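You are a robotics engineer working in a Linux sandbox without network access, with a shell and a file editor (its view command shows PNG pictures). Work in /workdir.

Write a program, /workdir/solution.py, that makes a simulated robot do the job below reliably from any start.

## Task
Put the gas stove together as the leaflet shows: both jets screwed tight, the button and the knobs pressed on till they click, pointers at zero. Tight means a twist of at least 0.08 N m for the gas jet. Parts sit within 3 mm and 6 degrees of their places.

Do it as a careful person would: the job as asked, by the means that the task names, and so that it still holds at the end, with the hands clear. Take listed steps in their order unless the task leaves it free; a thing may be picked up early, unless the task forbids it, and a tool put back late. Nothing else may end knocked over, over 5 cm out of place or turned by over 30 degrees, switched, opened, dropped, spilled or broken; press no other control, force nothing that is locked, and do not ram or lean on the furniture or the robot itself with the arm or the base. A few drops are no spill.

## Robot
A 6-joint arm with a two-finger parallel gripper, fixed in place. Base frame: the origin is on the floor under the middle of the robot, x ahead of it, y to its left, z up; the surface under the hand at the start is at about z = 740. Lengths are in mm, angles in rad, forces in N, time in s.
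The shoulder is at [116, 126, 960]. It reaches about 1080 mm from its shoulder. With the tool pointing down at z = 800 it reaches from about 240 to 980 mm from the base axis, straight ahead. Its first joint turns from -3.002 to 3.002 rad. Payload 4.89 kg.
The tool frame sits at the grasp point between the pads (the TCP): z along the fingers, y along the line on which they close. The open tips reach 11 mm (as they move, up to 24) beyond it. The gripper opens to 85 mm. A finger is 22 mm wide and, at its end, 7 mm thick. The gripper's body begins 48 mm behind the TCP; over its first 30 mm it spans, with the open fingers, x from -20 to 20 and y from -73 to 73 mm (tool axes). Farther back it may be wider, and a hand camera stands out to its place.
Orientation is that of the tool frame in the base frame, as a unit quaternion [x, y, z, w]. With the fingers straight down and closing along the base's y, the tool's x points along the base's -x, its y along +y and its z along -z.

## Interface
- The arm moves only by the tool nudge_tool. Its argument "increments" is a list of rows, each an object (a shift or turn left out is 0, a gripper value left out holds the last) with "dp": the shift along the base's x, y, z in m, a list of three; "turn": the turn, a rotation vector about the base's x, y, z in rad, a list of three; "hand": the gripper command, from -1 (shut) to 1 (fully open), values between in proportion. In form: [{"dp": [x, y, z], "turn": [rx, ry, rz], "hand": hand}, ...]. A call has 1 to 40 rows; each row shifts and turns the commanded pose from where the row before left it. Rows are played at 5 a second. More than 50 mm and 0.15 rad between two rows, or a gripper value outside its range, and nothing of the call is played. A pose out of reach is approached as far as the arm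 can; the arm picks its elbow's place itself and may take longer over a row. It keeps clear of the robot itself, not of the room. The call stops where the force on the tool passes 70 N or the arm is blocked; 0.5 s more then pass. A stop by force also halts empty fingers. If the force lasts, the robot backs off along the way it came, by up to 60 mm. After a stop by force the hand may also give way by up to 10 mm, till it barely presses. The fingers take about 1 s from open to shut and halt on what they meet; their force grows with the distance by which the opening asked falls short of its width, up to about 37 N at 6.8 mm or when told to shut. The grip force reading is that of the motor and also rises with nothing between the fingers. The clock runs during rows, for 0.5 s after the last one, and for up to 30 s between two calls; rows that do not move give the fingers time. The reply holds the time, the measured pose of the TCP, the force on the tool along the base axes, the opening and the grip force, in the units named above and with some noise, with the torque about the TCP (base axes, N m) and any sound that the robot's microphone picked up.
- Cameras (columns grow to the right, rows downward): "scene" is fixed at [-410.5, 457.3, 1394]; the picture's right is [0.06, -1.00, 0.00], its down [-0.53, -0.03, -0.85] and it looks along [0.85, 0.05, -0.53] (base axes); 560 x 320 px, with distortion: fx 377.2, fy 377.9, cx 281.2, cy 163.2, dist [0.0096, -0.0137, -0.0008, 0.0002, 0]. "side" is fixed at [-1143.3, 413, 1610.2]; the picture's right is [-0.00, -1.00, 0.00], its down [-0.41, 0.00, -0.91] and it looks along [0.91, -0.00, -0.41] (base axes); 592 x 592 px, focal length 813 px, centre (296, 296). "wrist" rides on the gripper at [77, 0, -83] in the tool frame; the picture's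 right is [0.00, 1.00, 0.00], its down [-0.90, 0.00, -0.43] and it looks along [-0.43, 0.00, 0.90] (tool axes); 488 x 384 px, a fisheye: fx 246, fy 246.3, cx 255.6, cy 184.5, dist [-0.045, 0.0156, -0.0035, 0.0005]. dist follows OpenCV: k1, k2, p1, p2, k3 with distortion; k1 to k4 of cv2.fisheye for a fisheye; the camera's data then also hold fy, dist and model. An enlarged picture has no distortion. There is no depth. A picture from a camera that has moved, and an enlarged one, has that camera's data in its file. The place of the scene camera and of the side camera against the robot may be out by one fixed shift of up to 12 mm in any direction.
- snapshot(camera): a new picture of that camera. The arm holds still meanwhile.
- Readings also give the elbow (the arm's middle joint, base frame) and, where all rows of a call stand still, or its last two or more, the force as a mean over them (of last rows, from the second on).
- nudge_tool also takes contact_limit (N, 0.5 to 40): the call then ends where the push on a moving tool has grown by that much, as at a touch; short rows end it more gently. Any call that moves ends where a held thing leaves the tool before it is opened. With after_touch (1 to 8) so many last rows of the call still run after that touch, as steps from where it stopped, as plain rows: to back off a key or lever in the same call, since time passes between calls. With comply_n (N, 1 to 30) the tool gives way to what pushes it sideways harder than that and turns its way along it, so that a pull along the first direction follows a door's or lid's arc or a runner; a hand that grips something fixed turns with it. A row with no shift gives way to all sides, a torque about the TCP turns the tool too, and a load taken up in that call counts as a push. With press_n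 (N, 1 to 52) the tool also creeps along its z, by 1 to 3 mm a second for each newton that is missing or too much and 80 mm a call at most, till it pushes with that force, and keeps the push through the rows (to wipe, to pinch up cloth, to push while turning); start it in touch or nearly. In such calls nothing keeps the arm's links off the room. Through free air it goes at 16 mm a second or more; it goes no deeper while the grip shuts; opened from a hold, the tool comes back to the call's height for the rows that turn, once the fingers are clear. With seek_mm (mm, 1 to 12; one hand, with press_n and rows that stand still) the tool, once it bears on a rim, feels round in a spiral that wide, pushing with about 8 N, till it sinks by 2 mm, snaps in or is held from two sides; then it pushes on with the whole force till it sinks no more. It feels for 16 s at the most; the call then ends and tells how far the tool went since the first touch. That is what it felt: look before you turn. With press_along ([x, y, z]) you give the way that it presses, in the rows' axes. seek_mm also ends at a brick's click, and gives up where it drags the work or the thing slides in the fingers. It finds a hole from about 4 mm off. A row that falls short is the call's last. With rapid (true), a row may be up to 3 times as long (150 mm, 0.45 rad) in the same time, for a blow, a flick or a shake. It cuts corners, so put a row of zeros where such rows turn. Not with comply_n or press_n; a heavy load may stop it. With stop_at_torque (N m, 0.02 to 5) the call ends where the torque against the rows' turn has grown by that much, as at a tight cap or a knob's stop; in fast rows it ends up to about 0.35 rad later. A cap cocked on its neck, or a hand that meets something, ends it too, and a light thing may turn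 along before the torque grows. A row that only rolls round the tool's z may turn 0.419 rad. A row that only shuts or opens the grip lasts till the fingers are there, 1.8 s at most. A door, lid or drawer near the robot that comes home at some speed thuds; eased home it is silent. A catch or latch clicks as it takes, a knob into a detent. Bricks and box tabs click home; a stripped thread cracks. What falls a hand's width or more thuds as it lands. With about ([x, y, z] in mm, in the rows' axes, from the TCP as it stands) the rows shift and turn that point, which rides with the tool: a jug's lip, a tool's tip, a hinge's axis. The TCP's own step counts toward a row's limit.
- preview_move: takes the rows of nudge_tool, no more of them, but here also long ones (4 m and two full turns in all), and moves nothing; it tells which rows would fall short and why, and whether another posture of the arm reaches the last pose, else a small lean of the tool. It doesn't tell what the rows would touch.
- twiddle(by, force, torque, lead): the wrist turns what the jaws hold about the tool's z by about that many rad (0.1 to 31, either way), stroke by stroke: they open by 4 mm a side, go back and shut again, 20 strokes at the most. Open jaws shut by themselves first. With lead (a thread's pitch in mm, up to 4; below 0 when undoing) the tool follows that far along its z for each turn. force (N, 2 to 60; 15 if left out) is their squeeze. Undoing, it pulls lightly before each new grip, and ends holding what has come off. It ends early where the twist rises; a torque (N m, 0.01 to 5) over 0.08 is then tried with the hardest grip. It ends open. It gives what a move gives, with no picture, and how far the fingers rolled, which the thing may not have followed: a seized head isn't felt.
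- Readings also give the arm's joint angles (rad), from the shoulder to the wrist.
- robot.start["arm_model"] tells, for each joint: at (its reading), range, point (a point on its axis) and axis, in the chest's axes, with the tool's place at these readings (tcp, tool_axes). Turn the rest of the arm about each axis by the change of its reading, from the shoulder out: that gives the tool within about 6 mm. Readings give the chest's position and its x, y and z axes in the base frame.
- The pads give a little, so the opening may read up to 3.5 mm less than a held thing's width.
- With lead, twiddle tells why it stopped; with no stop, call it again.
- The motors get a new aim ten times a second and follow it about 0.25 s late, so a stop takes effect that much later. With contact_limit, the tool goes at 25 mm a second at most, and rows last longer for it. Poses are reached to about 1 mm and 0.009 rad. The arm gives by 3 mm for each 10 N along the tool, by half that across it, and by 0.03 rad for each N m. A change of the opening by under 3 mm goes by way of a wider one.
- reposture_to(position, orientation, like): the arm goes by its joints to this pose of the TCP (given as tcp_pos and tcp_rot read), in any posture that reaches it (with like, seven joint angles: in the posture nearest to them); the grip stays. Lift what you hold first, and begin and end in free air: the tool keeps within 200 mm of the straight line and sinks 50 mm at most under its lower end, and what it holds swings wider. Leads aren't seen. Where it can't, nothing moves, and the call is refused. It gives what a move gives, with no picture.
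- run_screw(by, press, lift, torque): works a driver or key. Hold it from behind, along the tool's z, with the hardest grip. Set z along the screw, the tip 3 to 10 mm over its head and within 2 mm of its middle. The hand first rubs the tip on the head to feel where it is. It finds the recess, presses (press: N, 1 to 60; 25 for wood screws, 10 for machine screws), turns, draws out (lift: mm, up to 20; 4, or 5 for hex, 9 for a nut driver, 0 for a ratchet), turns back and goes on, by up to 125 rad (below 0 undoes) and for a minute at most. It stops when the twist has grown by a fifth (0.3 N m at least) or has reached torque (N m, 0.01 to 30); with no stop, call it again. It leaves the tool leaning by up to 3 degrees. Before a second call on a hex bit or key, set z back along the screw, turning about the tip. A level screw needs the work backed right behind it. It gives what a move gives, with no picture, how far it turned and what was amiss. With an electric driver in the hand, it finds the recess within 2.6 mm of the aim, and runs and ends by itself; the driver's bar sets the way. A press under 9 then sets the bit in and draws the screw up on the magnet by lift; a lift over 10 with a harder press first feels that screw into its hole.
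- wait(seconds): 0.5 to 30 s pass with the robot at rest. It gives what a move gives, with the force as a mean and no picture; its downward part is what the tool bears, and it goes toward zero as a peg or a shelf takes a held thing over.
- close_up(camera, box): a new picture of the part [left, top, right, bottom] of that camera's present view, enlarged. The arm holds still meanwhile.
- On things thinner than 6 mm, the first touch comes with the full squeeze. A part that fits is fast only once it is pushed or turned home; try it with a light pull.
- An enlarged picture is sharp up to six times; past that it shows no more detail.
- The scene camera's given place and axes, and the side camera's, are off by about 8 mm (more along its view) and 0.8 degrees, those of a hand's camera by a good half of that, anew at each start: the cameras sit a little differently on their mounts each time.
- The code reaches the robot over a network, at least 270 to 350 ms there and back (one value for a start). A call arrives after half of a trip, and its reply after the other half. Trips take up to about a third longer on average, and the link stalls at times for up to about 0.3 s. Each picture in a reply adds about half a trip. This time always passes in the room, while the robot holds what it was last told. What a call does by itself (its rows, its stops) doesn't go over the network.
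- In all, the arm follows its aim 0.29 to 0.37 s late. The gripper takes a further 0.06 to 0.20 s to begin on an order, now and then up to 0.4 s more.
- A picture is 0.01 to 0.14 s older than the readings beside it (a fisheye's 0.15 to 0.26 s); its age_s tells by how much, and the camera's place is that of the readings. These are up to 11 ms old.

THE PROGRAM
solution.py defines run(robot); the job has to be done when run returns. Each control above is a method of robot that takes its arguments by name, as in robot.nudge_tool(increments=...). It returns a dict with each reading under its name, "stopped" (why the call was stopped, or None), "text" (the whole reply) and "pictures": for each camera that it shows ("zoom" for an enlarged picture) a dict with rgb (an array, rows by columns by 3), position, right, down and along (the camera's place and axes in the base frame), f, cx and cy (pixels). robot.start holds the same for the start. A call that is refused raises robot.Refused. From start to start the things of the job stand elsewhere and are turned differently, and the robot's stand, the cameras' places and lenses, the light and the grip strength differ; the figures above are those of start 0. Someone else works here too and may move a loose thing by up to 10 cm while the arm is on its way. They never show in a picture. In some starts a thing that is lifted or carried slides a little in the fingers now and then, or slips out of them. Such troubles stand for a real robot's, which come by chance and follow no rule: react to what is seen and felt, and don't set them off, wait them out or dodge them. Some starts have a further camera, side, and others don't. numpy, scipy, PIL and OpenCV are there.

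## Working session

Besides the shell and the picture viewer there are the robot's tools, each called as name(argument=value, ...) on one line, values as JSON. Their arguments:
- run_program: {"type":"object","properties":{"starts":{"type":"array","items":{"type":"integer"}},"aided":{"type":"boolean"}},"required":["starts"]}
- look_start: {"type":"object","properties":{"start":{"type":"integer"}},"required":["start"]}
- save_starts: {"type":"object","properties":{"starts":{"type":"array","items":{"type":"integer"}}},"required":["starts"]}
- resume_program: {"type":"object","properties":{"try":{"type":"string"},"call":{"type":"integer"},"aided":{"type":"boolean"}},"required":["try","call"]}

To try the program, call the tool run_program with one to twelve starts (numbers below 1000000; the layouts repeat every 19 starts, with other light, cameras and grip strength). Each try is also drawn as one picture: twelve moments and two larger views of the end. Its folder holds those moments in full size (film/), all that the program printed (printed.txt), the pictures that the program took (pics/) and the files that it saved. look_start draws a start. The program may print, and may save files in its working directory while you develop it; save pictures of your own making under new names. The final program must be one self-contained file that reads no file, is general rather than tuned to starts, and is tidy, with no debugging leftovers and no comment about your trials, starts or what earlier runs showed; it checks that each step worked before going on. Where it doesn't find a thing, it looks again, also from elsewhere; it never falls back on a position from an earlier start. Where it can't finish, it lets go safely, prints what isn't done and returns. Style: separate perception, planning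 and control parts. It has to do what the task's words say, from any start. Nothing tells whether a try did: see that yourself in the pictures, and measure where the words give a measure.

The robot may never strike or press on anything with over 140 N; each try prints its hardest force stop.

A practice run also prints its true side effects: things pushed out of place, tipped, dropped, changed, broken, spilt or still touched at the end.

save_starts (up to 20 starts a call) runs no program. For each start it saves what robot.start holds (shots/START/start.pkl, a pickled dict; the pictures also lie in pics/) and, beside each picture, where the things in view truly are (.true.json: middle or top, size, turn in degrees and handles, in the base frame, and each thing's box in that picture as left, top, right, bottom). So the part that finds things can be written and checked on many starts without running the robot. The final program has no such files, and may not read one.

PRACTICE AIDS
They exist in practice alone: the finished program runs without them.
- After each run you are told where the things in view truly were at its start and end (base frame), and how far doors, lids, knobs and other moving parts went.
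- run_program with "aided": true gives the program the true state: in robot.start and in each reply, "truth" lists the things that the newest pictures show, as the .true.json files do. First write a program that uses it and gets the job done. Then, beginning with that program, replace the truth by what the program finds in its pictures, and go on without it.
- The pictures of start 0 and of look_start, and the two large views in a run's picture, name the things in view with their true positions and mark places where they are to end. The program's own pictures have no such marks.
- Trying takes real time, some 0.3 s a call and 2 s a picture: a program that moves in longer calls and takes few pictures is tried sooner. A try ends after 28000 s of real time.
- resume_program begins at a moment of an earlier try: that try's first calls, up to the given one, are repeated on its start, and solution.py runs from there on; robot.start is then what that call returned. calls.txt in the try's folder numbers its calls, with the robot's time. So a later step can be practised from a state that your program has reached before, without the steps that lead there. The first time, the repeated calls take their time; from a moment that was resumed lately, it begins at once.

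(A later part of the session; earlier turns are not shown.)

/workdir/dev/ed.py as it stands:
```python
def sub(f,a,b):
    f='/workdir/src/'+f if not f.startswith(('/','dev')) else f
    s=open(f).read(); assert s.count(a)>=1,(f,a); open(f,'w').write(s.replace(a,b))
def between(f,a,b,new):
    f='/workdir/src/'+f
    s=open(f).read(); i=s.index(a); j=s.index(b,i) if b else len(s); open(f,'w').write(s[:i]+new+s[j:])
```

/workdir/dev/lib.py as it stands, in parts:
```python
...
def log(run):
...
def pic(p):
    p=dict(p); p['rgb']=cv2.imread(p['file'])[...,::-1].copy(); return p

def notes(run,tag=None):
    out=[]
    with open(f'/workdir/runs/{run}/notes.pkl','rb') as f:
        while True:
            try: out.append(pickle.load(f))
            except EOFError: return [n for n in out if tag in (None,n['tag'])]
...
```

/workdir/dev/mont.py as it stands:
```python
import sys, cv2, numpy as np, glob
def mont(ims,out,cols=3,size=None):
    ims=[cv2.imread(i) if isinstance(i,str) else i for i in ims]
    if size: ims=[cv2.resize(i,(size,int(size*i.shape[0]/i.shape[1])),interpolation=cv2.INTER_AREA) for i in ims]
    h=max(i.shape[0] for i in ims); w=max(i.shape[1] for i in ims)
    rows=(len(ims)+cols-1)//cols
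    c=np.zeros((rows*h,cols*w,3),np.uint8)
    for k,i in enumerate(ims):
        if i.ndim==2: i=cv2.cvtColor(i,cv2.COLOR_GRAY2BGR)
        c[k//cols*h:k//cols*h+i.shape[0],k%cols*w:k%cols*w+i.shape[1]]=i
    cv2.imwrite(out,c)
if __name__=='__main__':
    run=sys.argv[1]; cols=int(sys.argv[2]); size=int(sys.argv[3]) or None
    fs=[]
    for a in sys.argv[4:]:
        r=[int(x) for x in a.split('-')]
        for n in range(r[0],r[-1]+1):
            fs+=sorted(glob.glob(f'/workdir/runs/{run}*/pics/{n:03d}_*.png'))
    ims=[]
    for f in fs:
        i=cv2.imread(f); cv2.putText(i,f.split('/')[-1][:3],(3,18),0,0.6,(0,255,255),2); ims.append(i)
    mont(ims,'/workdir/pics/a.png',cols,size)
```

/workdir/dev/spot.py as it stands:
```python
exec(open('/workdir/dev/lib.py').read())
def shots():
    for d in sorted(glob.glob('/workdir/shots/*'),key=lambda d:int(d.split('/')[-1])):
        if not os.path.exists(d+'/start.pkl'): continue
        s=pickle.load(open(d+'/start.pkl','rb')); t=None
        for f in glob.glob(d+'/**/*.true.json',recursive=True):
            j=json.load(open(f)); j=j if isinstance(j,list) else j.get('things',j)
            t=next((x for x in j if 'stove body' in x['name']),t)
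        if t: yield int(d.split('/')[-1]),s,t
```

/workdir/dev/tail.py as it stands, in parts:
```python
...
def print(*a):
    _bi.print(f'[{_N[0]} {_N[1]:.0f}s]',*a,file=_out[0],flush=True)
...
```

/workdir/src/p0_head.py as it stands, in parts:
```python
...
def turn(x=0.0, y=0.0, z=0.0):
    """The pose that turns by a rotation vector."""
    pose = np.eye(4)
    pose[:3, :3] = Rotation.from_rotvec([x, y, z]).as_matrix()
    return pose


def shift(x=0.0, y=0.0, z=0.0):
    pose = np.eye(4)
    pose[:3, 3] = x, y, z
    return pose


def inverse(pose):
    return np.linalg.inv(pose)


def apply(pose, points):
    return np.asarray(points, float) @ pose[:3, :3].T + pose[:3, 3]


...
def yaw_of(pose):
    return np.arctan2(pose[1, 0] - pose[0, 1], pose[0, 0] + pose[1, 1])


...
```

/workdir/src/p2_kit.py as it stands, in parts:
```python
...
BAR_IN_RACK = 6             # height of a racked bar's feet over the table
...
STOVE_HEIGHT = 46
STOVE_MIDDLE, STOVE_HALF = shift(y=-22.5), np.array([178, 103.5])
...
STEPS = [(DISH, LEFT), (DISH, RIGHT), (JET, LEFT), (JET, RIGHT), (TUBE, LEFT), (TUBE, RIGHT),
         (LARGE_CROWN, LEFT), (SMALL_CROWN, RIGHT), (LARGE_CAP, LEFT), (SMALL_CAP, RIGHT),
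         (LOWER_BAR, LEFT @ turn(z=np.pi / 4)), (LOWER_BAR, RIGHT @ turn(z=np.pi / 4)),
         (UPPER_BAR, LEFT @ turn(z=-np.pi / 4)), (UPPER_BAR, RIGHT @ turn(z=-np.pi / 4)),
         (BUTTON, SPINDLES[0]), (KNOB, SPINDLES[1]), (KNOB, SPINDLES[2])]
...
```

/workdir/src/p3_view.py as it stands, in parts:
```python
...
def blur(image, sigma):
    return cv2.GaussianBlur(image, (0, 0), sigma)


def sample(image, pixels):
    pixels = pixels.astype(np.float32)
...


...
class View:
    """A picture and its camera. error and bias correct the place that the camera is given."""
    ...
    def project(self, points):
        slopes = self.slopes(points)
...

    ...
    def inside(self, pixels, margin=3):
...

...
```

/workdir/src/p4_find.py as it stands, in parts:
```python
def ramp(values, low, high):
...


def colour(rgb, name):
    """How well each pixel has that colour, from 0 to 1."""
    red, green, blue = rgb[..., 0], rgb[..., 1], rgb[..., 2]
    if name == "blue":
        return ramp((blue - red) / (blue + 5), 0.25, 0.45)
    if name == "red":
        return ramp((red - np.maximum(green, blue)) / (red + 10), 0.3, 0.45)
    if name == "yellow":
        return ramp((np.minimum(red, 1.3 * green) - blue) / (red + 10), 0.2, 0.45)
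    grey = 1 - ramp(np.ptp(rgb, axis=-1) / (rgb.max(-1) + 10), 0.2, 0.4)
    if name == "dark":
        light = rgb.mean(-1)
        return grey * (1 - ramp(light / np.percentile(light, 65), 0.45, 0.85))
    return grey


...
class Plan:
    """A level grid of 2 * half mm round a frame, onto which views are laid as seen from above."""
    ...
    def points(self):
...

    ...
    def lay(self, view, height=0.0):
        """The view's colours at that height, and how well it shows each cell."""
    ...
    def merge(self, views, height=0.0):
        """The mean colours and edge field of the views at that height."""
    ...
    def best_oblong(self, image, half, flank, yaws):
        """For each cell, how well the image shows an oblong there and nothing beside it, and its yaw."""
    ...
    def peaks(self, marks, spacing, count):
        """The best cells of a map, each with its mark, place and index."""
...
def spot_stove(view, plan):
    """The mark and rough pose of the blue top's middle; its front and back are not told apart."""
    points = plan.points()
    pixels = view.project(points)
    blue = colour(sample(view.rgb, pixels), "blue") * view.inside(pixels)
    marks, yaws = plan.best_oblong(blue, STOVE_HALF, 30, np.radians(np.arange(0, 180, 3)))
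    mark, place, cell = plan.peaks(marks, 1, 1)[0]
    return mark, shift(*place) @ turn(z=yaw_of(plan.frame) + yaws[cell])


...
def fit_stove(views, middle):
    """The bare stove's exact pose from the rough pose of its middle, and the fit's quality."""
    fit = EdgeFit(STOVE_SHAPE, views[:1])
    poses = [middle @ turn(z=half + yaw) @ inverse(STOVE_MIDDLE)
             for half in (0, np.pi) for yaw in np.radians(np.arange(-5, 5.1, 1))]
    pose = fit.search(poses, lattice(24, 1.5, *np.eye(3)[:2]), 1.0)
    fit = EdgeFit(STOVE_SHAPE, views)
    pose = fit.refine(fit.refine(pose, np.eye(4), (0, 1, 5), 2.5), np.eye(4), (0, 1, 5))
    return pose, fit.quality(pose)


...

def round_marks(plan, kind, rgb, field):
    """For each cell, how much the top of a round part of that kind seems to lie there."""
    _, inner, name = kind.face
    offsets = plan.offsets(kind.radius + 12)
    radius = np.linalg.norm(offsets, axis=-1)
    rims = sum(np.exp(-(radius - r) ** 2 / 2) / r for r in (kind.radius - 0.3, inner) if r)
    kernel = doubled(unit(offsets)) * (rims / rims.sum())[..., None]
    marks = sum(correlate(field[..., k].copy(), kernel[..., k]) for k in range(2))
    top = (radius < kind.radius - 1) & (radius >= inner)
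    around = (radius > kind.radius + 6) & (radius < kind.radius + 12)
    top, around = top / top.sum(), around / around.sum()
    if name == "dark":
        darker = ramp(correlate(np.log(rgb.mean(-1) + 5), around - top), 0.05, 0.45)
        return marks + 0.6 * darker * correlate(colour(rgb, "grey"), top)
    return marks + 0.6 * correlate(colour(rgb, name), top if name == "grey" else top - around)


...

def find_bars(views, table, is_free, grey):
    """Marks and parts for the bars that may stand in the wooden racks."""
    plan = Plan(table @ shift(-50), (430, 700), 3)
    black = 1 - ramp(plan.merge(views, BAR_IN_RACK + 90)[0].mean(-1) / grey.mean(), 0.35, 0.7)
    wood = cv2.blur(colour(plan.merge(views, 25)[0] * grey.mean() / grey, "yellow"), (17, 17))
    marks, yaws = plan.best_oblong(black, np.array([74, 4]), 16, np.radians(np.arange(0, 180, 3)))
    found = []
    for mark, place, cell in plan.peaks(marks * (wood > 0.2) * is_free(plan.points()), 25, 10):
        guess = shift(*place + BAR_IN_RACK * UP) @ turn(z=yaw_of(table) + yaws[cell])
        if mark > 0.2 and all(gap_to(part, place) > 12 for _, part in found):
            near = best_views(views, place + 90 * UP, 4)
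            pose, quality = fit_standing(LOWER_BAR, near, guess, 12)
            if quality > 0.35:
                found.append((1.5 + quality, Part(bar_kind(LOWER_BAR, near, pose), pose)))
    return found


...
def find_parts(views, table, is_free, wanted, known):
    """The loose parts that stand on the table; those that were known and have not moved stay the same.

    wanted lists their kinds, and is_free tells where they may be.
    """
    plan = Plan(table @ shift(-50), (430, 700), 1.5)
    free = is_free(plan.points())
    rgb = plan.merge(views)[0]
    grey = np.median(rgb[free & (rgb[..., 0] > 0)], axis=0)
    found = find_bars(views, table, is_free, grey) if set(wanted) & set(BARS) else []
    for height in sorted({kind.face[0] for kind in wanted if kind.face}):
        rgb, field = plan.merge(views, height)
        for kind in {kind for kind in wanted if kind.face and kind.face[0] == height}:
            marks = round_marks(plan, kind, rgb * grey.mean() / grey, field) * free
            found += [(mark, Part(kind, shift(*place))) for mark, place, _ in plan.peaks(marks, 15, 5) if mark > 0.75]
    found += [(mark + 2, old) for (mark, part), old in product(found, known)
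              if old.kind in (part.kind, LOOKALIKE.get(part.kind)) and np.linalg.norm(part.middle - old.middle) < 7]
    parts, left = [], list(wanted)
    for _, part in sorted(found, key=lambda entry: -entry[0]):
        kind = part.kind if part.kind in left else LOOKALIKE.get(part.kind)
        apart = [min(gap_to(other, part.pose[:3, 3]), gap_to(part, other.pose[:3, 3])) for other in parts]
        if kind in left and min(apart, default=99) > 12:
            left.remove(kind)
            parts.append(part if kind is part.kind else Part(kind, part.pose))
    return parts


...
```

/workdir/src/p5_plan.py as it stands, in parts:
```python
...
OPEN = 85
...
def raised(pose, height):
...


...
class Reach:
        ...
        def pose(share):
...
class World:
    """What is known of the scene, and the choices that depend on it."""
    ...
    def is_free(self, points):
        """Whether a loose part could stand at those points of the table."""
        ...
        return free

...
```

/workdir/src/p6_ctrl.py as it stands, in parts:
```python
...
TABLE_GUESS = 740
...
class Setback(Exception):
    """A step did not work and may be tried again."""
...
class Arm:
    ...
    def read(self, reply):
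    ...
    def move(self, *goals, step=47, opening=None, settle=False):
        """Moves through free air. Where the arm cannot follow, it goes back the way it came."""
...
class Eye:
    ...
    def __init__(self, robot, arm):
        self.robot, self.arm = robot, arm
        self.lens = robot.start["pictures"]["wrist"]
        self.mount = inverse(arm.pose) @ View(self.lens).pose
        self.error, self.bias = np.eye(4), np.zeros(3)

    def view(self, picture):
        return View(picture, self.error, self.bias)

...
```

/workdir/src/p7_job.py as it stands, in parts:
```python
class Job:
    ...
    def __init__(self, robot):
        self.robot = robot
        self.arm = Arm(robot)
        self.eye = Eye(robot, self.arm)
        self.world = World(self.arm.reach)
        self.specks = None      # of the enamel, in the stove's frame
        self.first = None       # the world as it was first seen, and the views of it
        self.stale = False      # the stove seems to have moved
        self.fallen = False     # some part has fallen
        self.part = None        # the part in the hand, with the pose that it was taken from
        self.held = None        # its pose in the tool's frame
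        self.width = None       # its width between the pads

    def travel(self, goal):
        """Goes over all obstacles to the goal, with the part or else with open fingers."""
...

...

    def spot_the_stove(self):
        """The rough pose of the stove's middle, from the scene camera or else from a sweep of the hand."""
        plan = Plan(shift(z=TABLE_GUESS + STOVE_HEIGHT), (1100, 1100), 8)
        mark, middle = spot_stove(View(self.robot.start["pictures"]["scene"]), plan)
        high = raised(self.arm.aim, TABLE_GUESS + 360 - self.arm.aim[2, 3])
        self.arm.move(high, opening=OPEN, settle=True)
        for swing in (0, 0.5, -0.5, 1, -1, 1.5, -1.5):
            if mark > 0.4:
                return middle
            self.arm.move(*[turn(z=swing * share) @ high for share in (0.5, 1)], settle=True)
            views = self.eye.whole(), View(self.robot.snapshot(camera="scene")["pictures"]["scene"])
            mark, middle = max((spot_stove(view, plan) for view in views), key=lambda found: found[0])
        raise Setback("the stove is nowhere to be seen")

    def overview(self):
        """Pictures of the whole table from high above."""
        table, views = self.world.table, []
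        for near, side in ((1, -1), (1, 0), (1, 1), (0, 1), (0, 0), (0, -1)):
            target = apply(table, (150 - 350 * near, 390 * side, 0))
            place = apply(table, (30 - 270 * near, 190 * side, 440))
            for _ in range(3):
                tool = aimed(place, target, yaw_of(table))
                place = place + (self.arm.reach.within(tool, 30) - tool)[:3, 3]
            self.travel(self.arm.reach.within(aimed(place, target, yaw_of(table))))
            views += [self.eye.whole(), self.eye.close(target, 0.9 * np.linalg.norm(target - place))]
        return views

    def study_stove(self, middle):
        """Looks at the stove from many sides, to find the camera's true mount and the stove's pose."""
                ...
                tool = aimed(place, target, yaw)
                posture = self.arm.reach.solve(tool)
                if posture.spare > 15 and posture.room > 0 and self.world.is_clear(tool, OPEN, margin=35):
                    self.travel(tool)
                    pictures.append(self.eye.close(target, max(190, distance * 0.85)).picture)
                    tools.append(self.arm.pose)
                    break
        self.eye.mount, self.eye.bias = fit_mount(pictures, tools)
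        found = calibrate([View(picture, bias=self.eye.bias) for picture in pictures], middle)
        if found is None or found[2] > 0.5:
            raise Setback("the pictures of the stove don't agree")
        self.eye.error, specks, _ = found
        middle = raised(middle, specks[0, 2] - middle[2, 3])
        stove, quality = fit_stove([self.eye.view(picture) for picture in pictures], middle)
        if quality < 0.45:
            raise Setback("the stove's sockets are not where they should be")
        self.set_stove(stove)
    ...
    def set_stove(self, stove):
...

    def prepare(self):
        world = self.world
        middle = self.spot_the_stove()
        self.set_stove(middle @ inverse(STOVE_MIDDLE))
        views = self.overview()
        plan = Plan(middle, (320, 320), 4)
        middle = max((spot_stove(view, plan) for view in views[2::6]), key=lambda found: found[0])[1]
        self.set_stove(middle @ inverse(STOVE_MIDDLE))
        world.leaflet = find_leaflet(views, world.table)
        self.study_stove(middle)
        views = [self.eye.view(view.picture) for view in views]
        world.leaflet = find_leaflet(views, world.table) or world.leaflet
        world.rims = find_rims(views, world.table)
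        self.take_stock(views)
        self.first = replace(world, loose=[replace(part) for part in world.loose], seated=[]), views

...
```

View /workdir/pics/a.png

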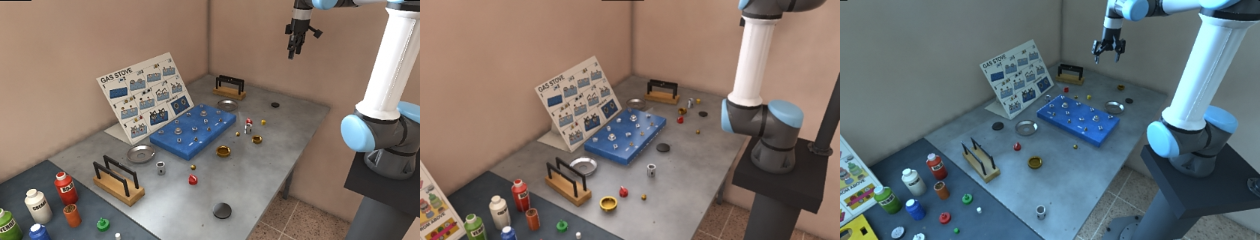

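```bash
cd /workdir; sed -n '/^class View/,/def slopes/p' src/p3_view.py; python3 - <<'EOF'
exec(open('/workdir/dev/ed.py').read())
sub('p4_find.py','''    if name == "blue":
        return ramp((blue - red) / (blue + 5), 0.25, 0.45)
''','')
between('p4_find.py','    points = plan.points()\n    pixels = view.project(points)\n    blue =','    marks, yaws = plan.best_oblong(blue','''    pixels = view.project(plan.points())
    rgb, shown = sample(view.rgb, pixels), view.inside(pixels)
    shown &= rgb.max(-1) > 12
    if not shown.any():
        return 0.0, plan.frame
    tint = np.log((rgb[..., 2] + 5) / (rgb[..., 0] + 5))
    blue = ramp(tint - np.median(tint[shown]), 0.35, 0.85) * shown
''')
EOF
cat > /tmp/k.py <<'EOF'
exec(open('/workdir/dev/spot.py').read())
plan = Plan(shift(z=786), (1100, 1100), 8); out=[]; casts=[]
for n,s,t in shots():
    v=View(s['pictures']['scene']); mark,m=spot_stove(v,plan); e=np.linalg.norm(m[:2,3]-t['centre'][:2])
    px=v.project(apply(shift(*t['centre'])@turn(z=np.radians(t['yaw'])),[(x,y,z) for x in(-190,190) for y in (-125,125) for z in (-35,20)]))
    v.rgb=v.rgb.copy(); cv2.fillConvexPoly(v.rgb,cv2.convexHull(np.int32(px)),(0,0,0)); second=spot_stove(v,plan)[0]
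    out.append('%.2f/%.2f%s'%(mark,second,'!%d:%d'%(n,e) if e>45 else ''))
    w=np.median(s['pictures']['wrist']['rgb'][30:200,150:350].reshape(-1,3),0); casts.append(round(float(np.log(w[2]/w[0])),2))
print(' '.join(out)); print(sorted(casts))
for st in (19,20,21,22,23,24,36):
    run='028_start%d'%st; L=log(run); true=notes(run,'take_stock')[0]['stove']@STOVE_MIDDLE
    ov=[View(pic(list(L[c][2]['pictures'].values())[0])) for c in range(1,22) if L[c][2].get('pictures')][:12]
    r=[]
    for v in ov[2::6]:
        mark,m=spot_stove(v,Plan(shift(20,-20)@true@turn(z=.1),(320,320),4)); d=inverse(true)@m; r.append('%.2f %s %.0f'%(mark,d[:2,3].round(),(np.degrees(yaw_of(d))+90)%180-90))
    P=Plan(raised(true,-46)@shift(y=-200),(300,80),4); c=[]
    for v in ov[:6]:
        rgb,w=P.lay(v)
        if (w>0).any(): g=np.median(rgb[w>0],0); c.append(round(float(np.log(g[2]/g[0])),2))
    print(st,r,c)
EOF
python3 /tmp/k.py
```

```text
class View:
    """A picture and its camera. error and bias correct the place that the camera is given."""

    def __init__(self, picture, error=np.eye(4), bias=np.zeros(3)):
        self.picture = picture
        self.pose = shift(*(picture["position"] - bias))
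        axes = np.array([picture[name] for name in ("right", "down", "along")]).T
        self.pose[:3, :3] = Rotation.from_matrix(axes).as_matrix()
        self.pose = self.pose @ error
        self.place = self.pose[:3, 3]
        self.focal = np.array([picture["f"], picture.get("fy", picture["f"])])
        self.centre = np.array([picture["cx"], picture["cy"]])
        self.size = np.array(picture["rgb"].shape[1::-1])

    @property
    def rgb(self):
        return self.picture["rgb"].astype(np.float32)

    def slopes(self, points):Traceback (most recent call last):
  File "/tmp/k.py", line 6, in <module>
    v.rgb=v.rgb.copy(); cv2.fillConvexPoly(v.rgb,cv2.convexHull(np.int32(px)),(0,0,0)); second=spot_stove(v,plan)[0]
    ^^^^^
AttributeError: property 'rgb' of 'View' object has no setter
```

```bash
cd /workdir; sed -i "s/v.rgb=v.rgb.copy(); cv2.fillConvexPoly(v.rgb,/v.picture['rgb']=v.picture['rgb'].copy(); cv2.fillConvexPoly(v.picture['rgb'],/" /tmp/k.py; python3 /tmp/k.py
```

```text
0.75/0.10 0.67/0.22 0.85/0.18 0.89/0.25 0.86/0.25!4:45 0.75/0.33 0.78/0.18 0.61/0.19 0.86/0.19 0.82/0.26 0.62/0.27 0.74/0.13 0.70/0.11 0.64/0.17 0.87/0.18 0.83/0.27 0.70/0.11 0.81/0.20 0.73/0.19!18:45 0.78/0.17 0.83/0.17 0.80/0.18 0.72/0.27 0.48/0.13 0.70/0.31 0.77/0.09 0.83/0.15 0.72/0.08!1007:59 0.88/0.23 0.75/0.19 0.83/0.16 0.65/0.30 0.88/0.16 0.70/0.20 0.87/0.46 0.72/0.35 0.87/0.17 0.85/0.12 0.86/0.44 0.67/0.14 0.70/0.11 0.52/0.30 0.83/0.37!1022:62 0.81/0.23 0.86/0.35 0.55/0.18!1025:55 0.73/0.10 0.75/0.11 0.67/0.16 0.76/0.11 0.84/0.30 0.64/0.27 0.89/0.16 0.40/0.12 0.42/0.09 0.87/0.09 0.76/0.20 0.70/0.09 0.64/0.28
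[-0.44, -0.35, -0.33, -0.32, -0.31, -0.3, -0.29, -0.29, -0.27, -0.27, -0.25, -0.25, -0.24, -0.22, -0.21, -0.2, -0.19, -0.18, -0.18, -0.18, -0.18, -0.17, -0.17, -0.16, -0.16, -0.15, -0.12, -0.11, -0.11, -0.1, -0.1, -0.1, -0.09, -0.07, -0.07, -0.06, -0.04, -0.03, -0.03, -0.01, 0.02, 0.02, 0.03, 0.08, 0.09, 0.13, 0.14, 0.15, 0.17, 0.26, 0.28, 0.47, 0.47, 0.47, 0.48, 0.49, 0.51, 0.67, 0.73]
19 ['0.66 [ -5. -12.] -0', '0.48 [-3. 16.] 6'] [-0.05, -0.14, -0.04, -0.03, -0.03, -0.04]
20 ['0.72 [-3. -9.] -0', '0.54 [ 3. 12.] -3'] [-0.05, -0.07, -0.06, -0.06, -0.02, 0.04]
21 ['0.76 [-2. -2.] -0', '0.58 [-3. 10.] -0'] [-0.13, -0.17, -0.14, -0.14, -0.13, -0.1]
22 ['0.62 [ -1. -12.] -0', '0.36 [ 1. 16.] 6'] [-0.08, -0.12, -0.09, -0.09, -0.07, -0.04]
23 ['0.78 [-3. -8.] -0', '0.34 [3. 8.] 6'] [-0.14, -0.18, -0.14, -0.21, -0.13, -0.1]
24 ['0.31 [ 2. -9.] -0', '0.51 [-0. 11.] 6'] [-0.13, -0.16, -0.13, -0.13, -0.11, -0.11]
36 ['0.51 [ 7. -9.] -0', '0.57 [10. -1.] -0'] [-0.16, -0.16, -0.16, -0.17, -0.15, -0.12]
```

```bash
cd /workdir; python3 - <<'EOF'
exec(open('/workdir/dev/ed.py').read())
sub('p4_find.py','''    blue = ramp(tint - np.median(tint[shown]), 0.35, 0.85) * shown
''','''    tint = (tint - np.median(tint[shown])) * shown
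    blue = ramp(tint / max(0.4, blur(tint, 40 / plan.step).max()), 0.5, 0.85)
''')
sub('p3_view.py','''    """A picture and its camera. error and bias correct the place that the camera is given."""

    def __init__(self, picture, error=np.eye(4), bias=np.zeros(3)):
        self.picture = picture
''','''    """A picture and its camera. error and bias correct the place that the camera is given, gains its colours."""

    def __init__(self, picture, error=np.eye(4), bias=np.zeros(3), gains=1.0):
        self.picture, self.gains = picture, np.float32(gains)
''')
sub('p3_view.py','return self.picture["rgb"].astype(np.float32)','return self.picture["rgb"].astype(np.float32) * self.gains')
sub('p6_ctrl.py','self.error, self.bias = np.eye(4), np.zeros(3)','self.error, self.bias, self.gains = np.eye(4), np.zeros(3), np.ones(3)')
sub('p6_ctrl.py','return View(picture, self.error, self.bias)','return View(picture, self.error, self.bias, self.gains)')
sub('p4_find.py','''def round_marks(plan''','''def table_colour(views, table, is_free):
    plan = Plan(table @ shift(-100), (200, 420), 5)
    rgb = plan.merge(views)[0]
    return np.median(rgb[is_free(plan.points()) & (rgb[..., 0] > 0)], axis=0)


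def round_marks(plan''')
sub('p4_find.py','def find_bars(views, table, is_free, grey):','def find_bars(views, table, is_free):')
sub('p4_find.py','''    black = 1 - ramp(plan.merge(views, BAR_IN_RACK + 90)[0].mean(-1) / grey.mean(), 0.35, 0.7)
    wood = cv2.blur(colour(plan.merge(views, 25)[0] * grey.mean() / grey, "yellow"), (17, 17))
''','''    light = table_colour(views, table, is_free).mean()
    black = 1 - ramp(plan.merge(views, BAR_IN_RACK + 90)[0].mean(-1) / light, 0.35, 0.7)
    wood = cv2.blur(colour(plan.merge(views, 25)[0], "yellow"), (17, 17))
''')
sub('p4_find.py','''    rgb = plan.merge(views)[0]
    grey = np.median(rgb[free & (rgb[..., 0] > 0)], axis=0)
    found = find_bars(views, table, is_free, grey)''','''    found = find_bars(views, table, is_free)''')
sub('p4_find.py','round_marks(plan, kind, rgb * grey.mean() / grey, field)','round_marks(plan, kind, rgb, field)')
between('p7_job.py','    def spot_the_stove(self','    def overview(self','''    def spot_the_stove(self):
        """The rough pose of the stove's middle: from the scene camera, or else from all cameras as the hand turns."""
        arm, cameras = self.arm, self.robot.start["pictures"]
        plan = Plan(shift(z=TABLE_GUESS + STOVE_HEIGHT), (1100, 1100), 8)
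        if self.world.stove is None:
            arm.move(self.perch, opening=OPEN, settle=True)
        else:
            self.travel(self.perch)
        found = [spot_stove(View(cameras["scene"]), plan)]
        for yaw in (0, 1.3, -1.3, None):
            found = [(mark, middle) for mark, middle in found
                     if mark > 0.4 and all(np.linalg.norm((middle - old)[:2, 3]) > 200 for old in self.wrong_guesses)]
            if found:
                return max(found, key=lambda entry: entry[0])[1]
            if yaw is not None:
                arm.move(self.perch @ turn(z=yaw), settle=True)
                found = [spot_stove(View(self.robot.snapshot(camera=name)["pictures"][name]), plan) for name in cameras]
        self.wrong_guesses.clear()
        raise Setback("the stove is nowhere to be seen")

''')
sub('p7_job.py','''        middle = max((spot_stove(view, plan) for view in views[2::6]), key=lambda found: found[0])[1]
        self.set_stove(middle @ inverse(STOVE_MIDDLE))
''','''        mark, closer = max((spot_stove(view, plan) for view in views[2::6]), key=lambda found: found[0])
        if mark < 0.3:
            self.wrong_guesses.append(middle)
            raise Setback("the stove is not where it seemed to be")
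        self.set_stove(closer @ inverse(STOVE_MIDDLE))
        grey = table_colour(views, world.table, world.is_free)
        self.eye.gains = self.eye.gains * grey.mean() / grey
''')
sub('p7_job.py','        self.study_stove(middle)\n','        self.study_stove(closer)\n')
sub('p7_job.py','View(picture, bias=self.eye.bias) for','View(picture, bias=self.eye.bias, gains=self.eye.gains) for')
sub('p7_job.py','''        self.specks = None ''','''        self.perch = raised(self.arm.aim, TABLE_GUESS + 360 - self.arm.aim[2, 3])
        self.wrong_guesses = []     # at the stove's place
        self.specks = None ''')
sub('p4_find.py','np.radians(np.arange(-5, 5.1, 1))]','np.radians(np.arange(-9, 9.1, 1))]')
EOF
python3 /tmp/k.py | cut -c1-900 | grep -v '^\[-0.44'; cat > /tmp/k2.py <<'EOF'
exec(open('/workdir/dev/lib.py').read())
for st in (19,20,21,22,23,24,36):
    run='028_start%d'%st; L=log(run); n=notes(run,'take_stock')[0]; eye=n['eye']
    ps=[pic(list(L[c][2]['pictures'].values())[0]) for c in range(1,22) if L[c][2].get('pictures')][:12]
    x,y,z=(n['stove']@STOVE_MIDDLE)[:3,3]; table=shift(x,y,z-46)@turn(z=np.arctan2(y,x))
    W=World(None,table,n['stove']); g=table_colour([View(p) for p in ps],table,W.is_free); W.leaflet,W.rims=n['leaflet'],n['rims']
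    views=[View(p,eye[2],eye[1],g.mean()/g) for p in ps]
    parts=find_parts(views,table,W.is_free,[k for k,_ in STEPS],[])
    print(st,g.round(),len(parts),[(p.kind.name,round(d)) for p in parts for d in [min(np.linalg.norm((q-p.pose)[:2,3]) for k,q in n['loose'] if k==p.kind.name)] if d>3])
EOF
python3 /tmp/k2.py
```

```text
0.75/0.19 0.88/0.73 0.85/0.53 0.88/0.57 0.86/0.40!4:45 0.77/0.78 0.78/0.33 0.83/0.67 0.87/0.33 0.83/0.58 0.76/0.71 0.75/0.24 0.71/0.21 0.66/0.32 0.88/0.71 0.82/0.38 0.70/0.33 0.86/0.69 0.76/0.40!18:45 0.80/0.43 0.85/0.68 0.81/0.38 0.89/0.71 0.78/0.57 0.83/0.71 0.77/0.22 0.84/0.31 0.76/0.42!1007:59 0.88/0.36 0.87/0.61 0.84/0.32 0.75/0.45 0.88/0.39 0.78/0.75 0.87/0.75 0.80/0.48 0.87/0.30 0.85/0.35 0.86/0.75 0.70/0.51 0.70/0.33 0.72/0.70 0.86/0.50!1022:62 0.81/0.56 0.87/0.70 0.66/0.43!1025:55 0.74/0.22 0.76/0.27 0.70/0.64 0.76/0.37 0.85/0.54 0.82/0.68 0.89/0.60 0.89/0.44 0.59/0.20 0.87/0.41 0.77/0.52 0.72/0.30 0.64/0.44
19 ['0.78 [ -5. -12.] -0', '0.59 [-3. 16.] 6'] [-0.05, -0.14, -0.04, -0.03, -0.03, -0.04]
20 ['0.81 [-3. -9.] -0', '0.76 [4. 4.] -0'] [-0.05, -0.07, -0.06, -0.06, -0.02, 0.04]
21 ['0.82 [-2. -2.] -0', '0.68 [-3. 10.] -0'] [-0.13, -0.17, -0.14, -0.14, -0.13, -0.1]
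22 ['0.78 [ -1. -12.] -0', '0.64 [ 0. 20.] 6'] [-0.08, -0.12, -0.09, -0.09, -0.07, -0.04]
23 ['0.82 [-3. -8.] -0', '0.57 [3. 8.] 6'] [-0.14, -0.18, -0.14, -0.21, -0.13, -0.1]
24 ['0.87 [ -2. -10.] -0', '0.63 [-0. 11.] 6'] [-0.13, -0.16, -0.13, -0.13, -0.11, -0.11]
36 ['0.79 [ 7. -9.] -0', '0.65 [10. -1.] -0'] [-0.16, -0.16, -0.16, -0.17, -0.15, -0.12]
19 [151. 141. 139.] 17 []
20 [123. 115. 116.] 17 []
21 [135. 126. 118.] 17 [('large flame crown', 6)]
22 [134. 126. 122.] 17 []
23 [142. 133. 121.] 17 [('upper pan bar', 89)]
24 [140. 128. 119.] 17 []
36 [133. 123. 113.] 17 []
```

```bash
cd /workdir; sed -i 's|tint / max(0.4, blur|tint / max(0.7, blur|' src/p4_find.py; python3 /tmp/k.py | grep -v '^\[-0.44' | sed 's/\] \[.*//' | cut -c1-700; cat > /tmp/k2.py <<'EOF'
exec(open('/workdir/dev/lib.py').read())
for st in (23,21):
    run='028_start%d'%st; L=log(run); n=notes(run,'take_stock')[0]; eye=n['eye']
    ps=[pic(list(L[c][2]['pictures'].values())[0]) for c in range(1,22) if L[c][2].get('pictures')][:12]
    x,y,z=(n['stove']@STOVE_MIDDLE)[:3,3]; table=shift(x,y,z-46)@turn(z=np.arctan2(y,x))
    W=World(None,table,n['stove']); g=table_colour([View(p) for p in ps],table,W.is_free); W.leaflet,W.rims=n['leaflet'],n['rims']
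    views=[View(p,eye[2],eye[1],g.mean()/g) for p in ps]
    print([(k[:7],q[:2,3].round().tolist()) for k,q in n['loose'] if 'bar' in k or 'large fl' in k])
    print([(round(m,2),p.kind.name[:5],p.pose[:2,3].round().tolist(),round(np.degrees(yaw_of(p.pose)))) for m,p in find_bars(views,table,W.is_free)])
EOF
python3 /tmp/k2.py
```

```text
0.75/0.14 0.88/0.44 0.85/0.36 0.88/0.46 0.86/0.37!4:45 0.77/0.67 0.78/0.30 0.83/0.38 0.87/0.32 0.83/0.53 0.76/0.55 0.75/0.23 0.71/0.14 0.66/0.29 0.88/0.37 0.82/0.38 0.70/0.23 0.86/0.41 0.76/0.36!18:45 0.80/0.29 0.85/0.35 0.81/0.34 0.89/0.55 0.72/0.26 0.83/0.63 0.77/0.11 0.84/0.28 0.76/0.15!1007:59 0.88/0.35 0.87/0.34 0.84/0.30 0.75/0.44 0.88/0.30 0.78/0.42 0.87/0.75 0.80/0.48 0.87/0.28 0.85/0.25 0.86/0.75 0.70/0.28 0.70/0.23 0.72/0.61 0.86/0.50!1022:62 0.81/0.40 0.87/0.68 0.66/0.36!1025:55 0.74/0.12 0.76/0.21 0.70/0.32 0.76/0.22 0.85/0.50 0.82/0.55 0.89/0.32 0.77/0.24 0.58/0.11 0.87/0.13 0.77/0.41 0.72/0.12 0.64/0.43
19 ['0.78 [ -5. -12.] -0', '0.58 [-3. 16.] 6'
20 ['0.81 [-3. -9.] -0', '0.75 [4. 4.] -0'
21 ['0.82 [-2. -2.] -0', '0.68 [-3. 10.] -0'
22 ['0.76 [ -1. -12.] -0', '0.57 [ 1. 16.] 6'
23 ['0.82 [-3. -8.] -0', '0.52 [3. 8.] 6'
24 ['0.54 [ -2. -10.] -0', '0.63 [-0. 11.] 6'
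36 ['0.71 [ 7. -9.] -0', '0.65 [10. -1.] -0'
[('lower p', [858.0, -229.0]), ('upper p', [861.0, -269.0]), ('lower p', [788.0, 567.0]), ('upper p', [787.0, 606.0]), ('large f', [597.0, 226.0])]
[(np.float64(2.29), 'lower', [788.0, 567.0], -179), (np.float64(2.31), 'upper', [861.0, -269.0], -175), (np.float64(2.33), 'lower', [858.0, -229.0], -175), (np.float64(1.98), 'lower', [873.0, 629.0], 76)]
[('lower p', [421.0, 759.0]), ('lower p', [841.0, 130.0]), ('upper p', [870.0, 103.0]), ('upper p', [397.0, 791.0]), ('large f', [115.0, 556.0])]
[(np.float64(2.35), 'lower', [421.0, 759.0], 37), (np.float64(2.2), 'upper', [397.0, 791.0], 37), (np.float64(2.31), 'lower', [841.0, 130.0], 47), (np.float64(2.22), 'upper', [870.0, 103.0], 47)]
```

```bash
cd /workdir; cat > /tmp/k2.py <<'EOF'
exec(open('/workdir/dev/lib.py').read())
for st in (19,20,21,22,23,24,36):
    run='028_start%d'%st; L=log(run); n=notes(run,'take_stock')[0]; eye=n['eye']
    ps=[pic(list(L[c][2]['pictures'].values())[0]) for c in range(1,22) if L[c][2].get('pictures')][:12]
    x,y,z=(n['stove']@STOVE_MIDDLE)[:3,3]; table=shift(x,y,z-46)@turn(z=np.arctan2(y,x))
    W=World(None,table,n['stove']); g=table_colour([View(p) for p in ps],table,W.is_free); W.leaflet,W.rims=n['leaflet'],n['rims']
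    views=[View(p,eye[2],eye[1],g.mean()/g) for p in ps]
    plan = Plan(table @ shift(-50), (430, 700), 3); top=plan.merge(views, BAR_IN_RACK + 90)[0]
    black = 1 - ramp(top.mean(-1) / g.mean(), 0.35, 0.7)
    wood = cv2.blur(colour(plan.merge(views, 25)[0], "yellow"), (17, 17))
    marks, yaws = plan.best_oblong(black, np.array([74, 4]), 16, np.radians(np.arange(0, 180, 3))); r=[]
    for k,q in n['loose']:
        if 'bar' in k:
            c,rw=np.int32((apply(inverse(plan.frame),q[:3,3])[:2]/3+(plan.count-1)/2).round()); r.append('%.2f/%.2f'%(marks[rw-1:rw+2,c-1:c+2].max(),wood[rw,c]))
    print(st,r,[round(float(m),2) for m,_,_ in plan.peaks(marks*(wood>.2)*W.is_free(plan.points()),25,14)])
    if st==23: cv2.imwrite('pics/a.png',np.hstack([np.rot90(x)for x in (np.uint8(top.clip(0,255))[...,::-1],cv2.cvtColor(np.uint8(255*(marks*(wood>.2)).clip(0,1)),cv2.COLOR_GRAY2BGR))]))
EOF
python3 /tmp/k2.py
```

```text
19 ['0.85/0.92', '0.91/0.84', '0.78/0.70', '0.62/0.44'] [0.91, 0.85, 0.78, 0.75, 0.73, 0.72, 0.7, 0.7, 0.68, 0.68, 0.68, 0.65, 0.65, 0.63]
20 ['0.86/0.80', '0.64/0.94', '0.71/0.74', '0.66/0.78'] [0.86, 0.77, 0.72, 0.71, 0.66, 0.65, 0.64, 0.62, 0.61, 0.61, 0.59, 0.59, 0.59, 0.58]
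21 ['0.88/0.91', '0.72/0.90', '0.69/0.69', '0.77/0.60'] [0.9, 0.77, 0.77, 0.72, 0.69, 0.69, 0.68, 0.65, 0.64, 0.64, 0.62, 0.62, 0.62, 0.62]
22 ['0.62/0.97', '0.85/0.72', '0.66/0.61', '0.93/0.41'] [0.93, 0.85, 0.82, 0.74, 0.73, 0.68, 0.66, 0.66, 0.64, 0.62, 0.62, 0.62, 0.61, 0.6]
23 ['0.63/0.92', '0.63/0.64', '0.77/0.87', '0.54/0.48'] [0.81, 0.65, 0.63, 0.63, 0.63, 0.63, 0.6, 0.59, 0.58, 0.57, 0.57, 0.56, 0.56, 0.56]
24 ['0.75/0.93', '0.90/0.81', '0.65/0.64', '0.74/0.48'] [0.9, 0.75, 0.74, 0.74, 0.73, 0.67, 0.65, 0.64, 0.63, 0.63, 0.62, 0.61, 0.6, 0.59]
36 ['0.83/0.75', '0.78/0.92', '0.81/0.41', '0.72/0.80'] [0.87, 0.84, 0.78, 0.77, 0.77, 0.72, 0.72, 0.69, 0.68, 0.68, 0.65, 0.63, 0.62, 0.6]
```

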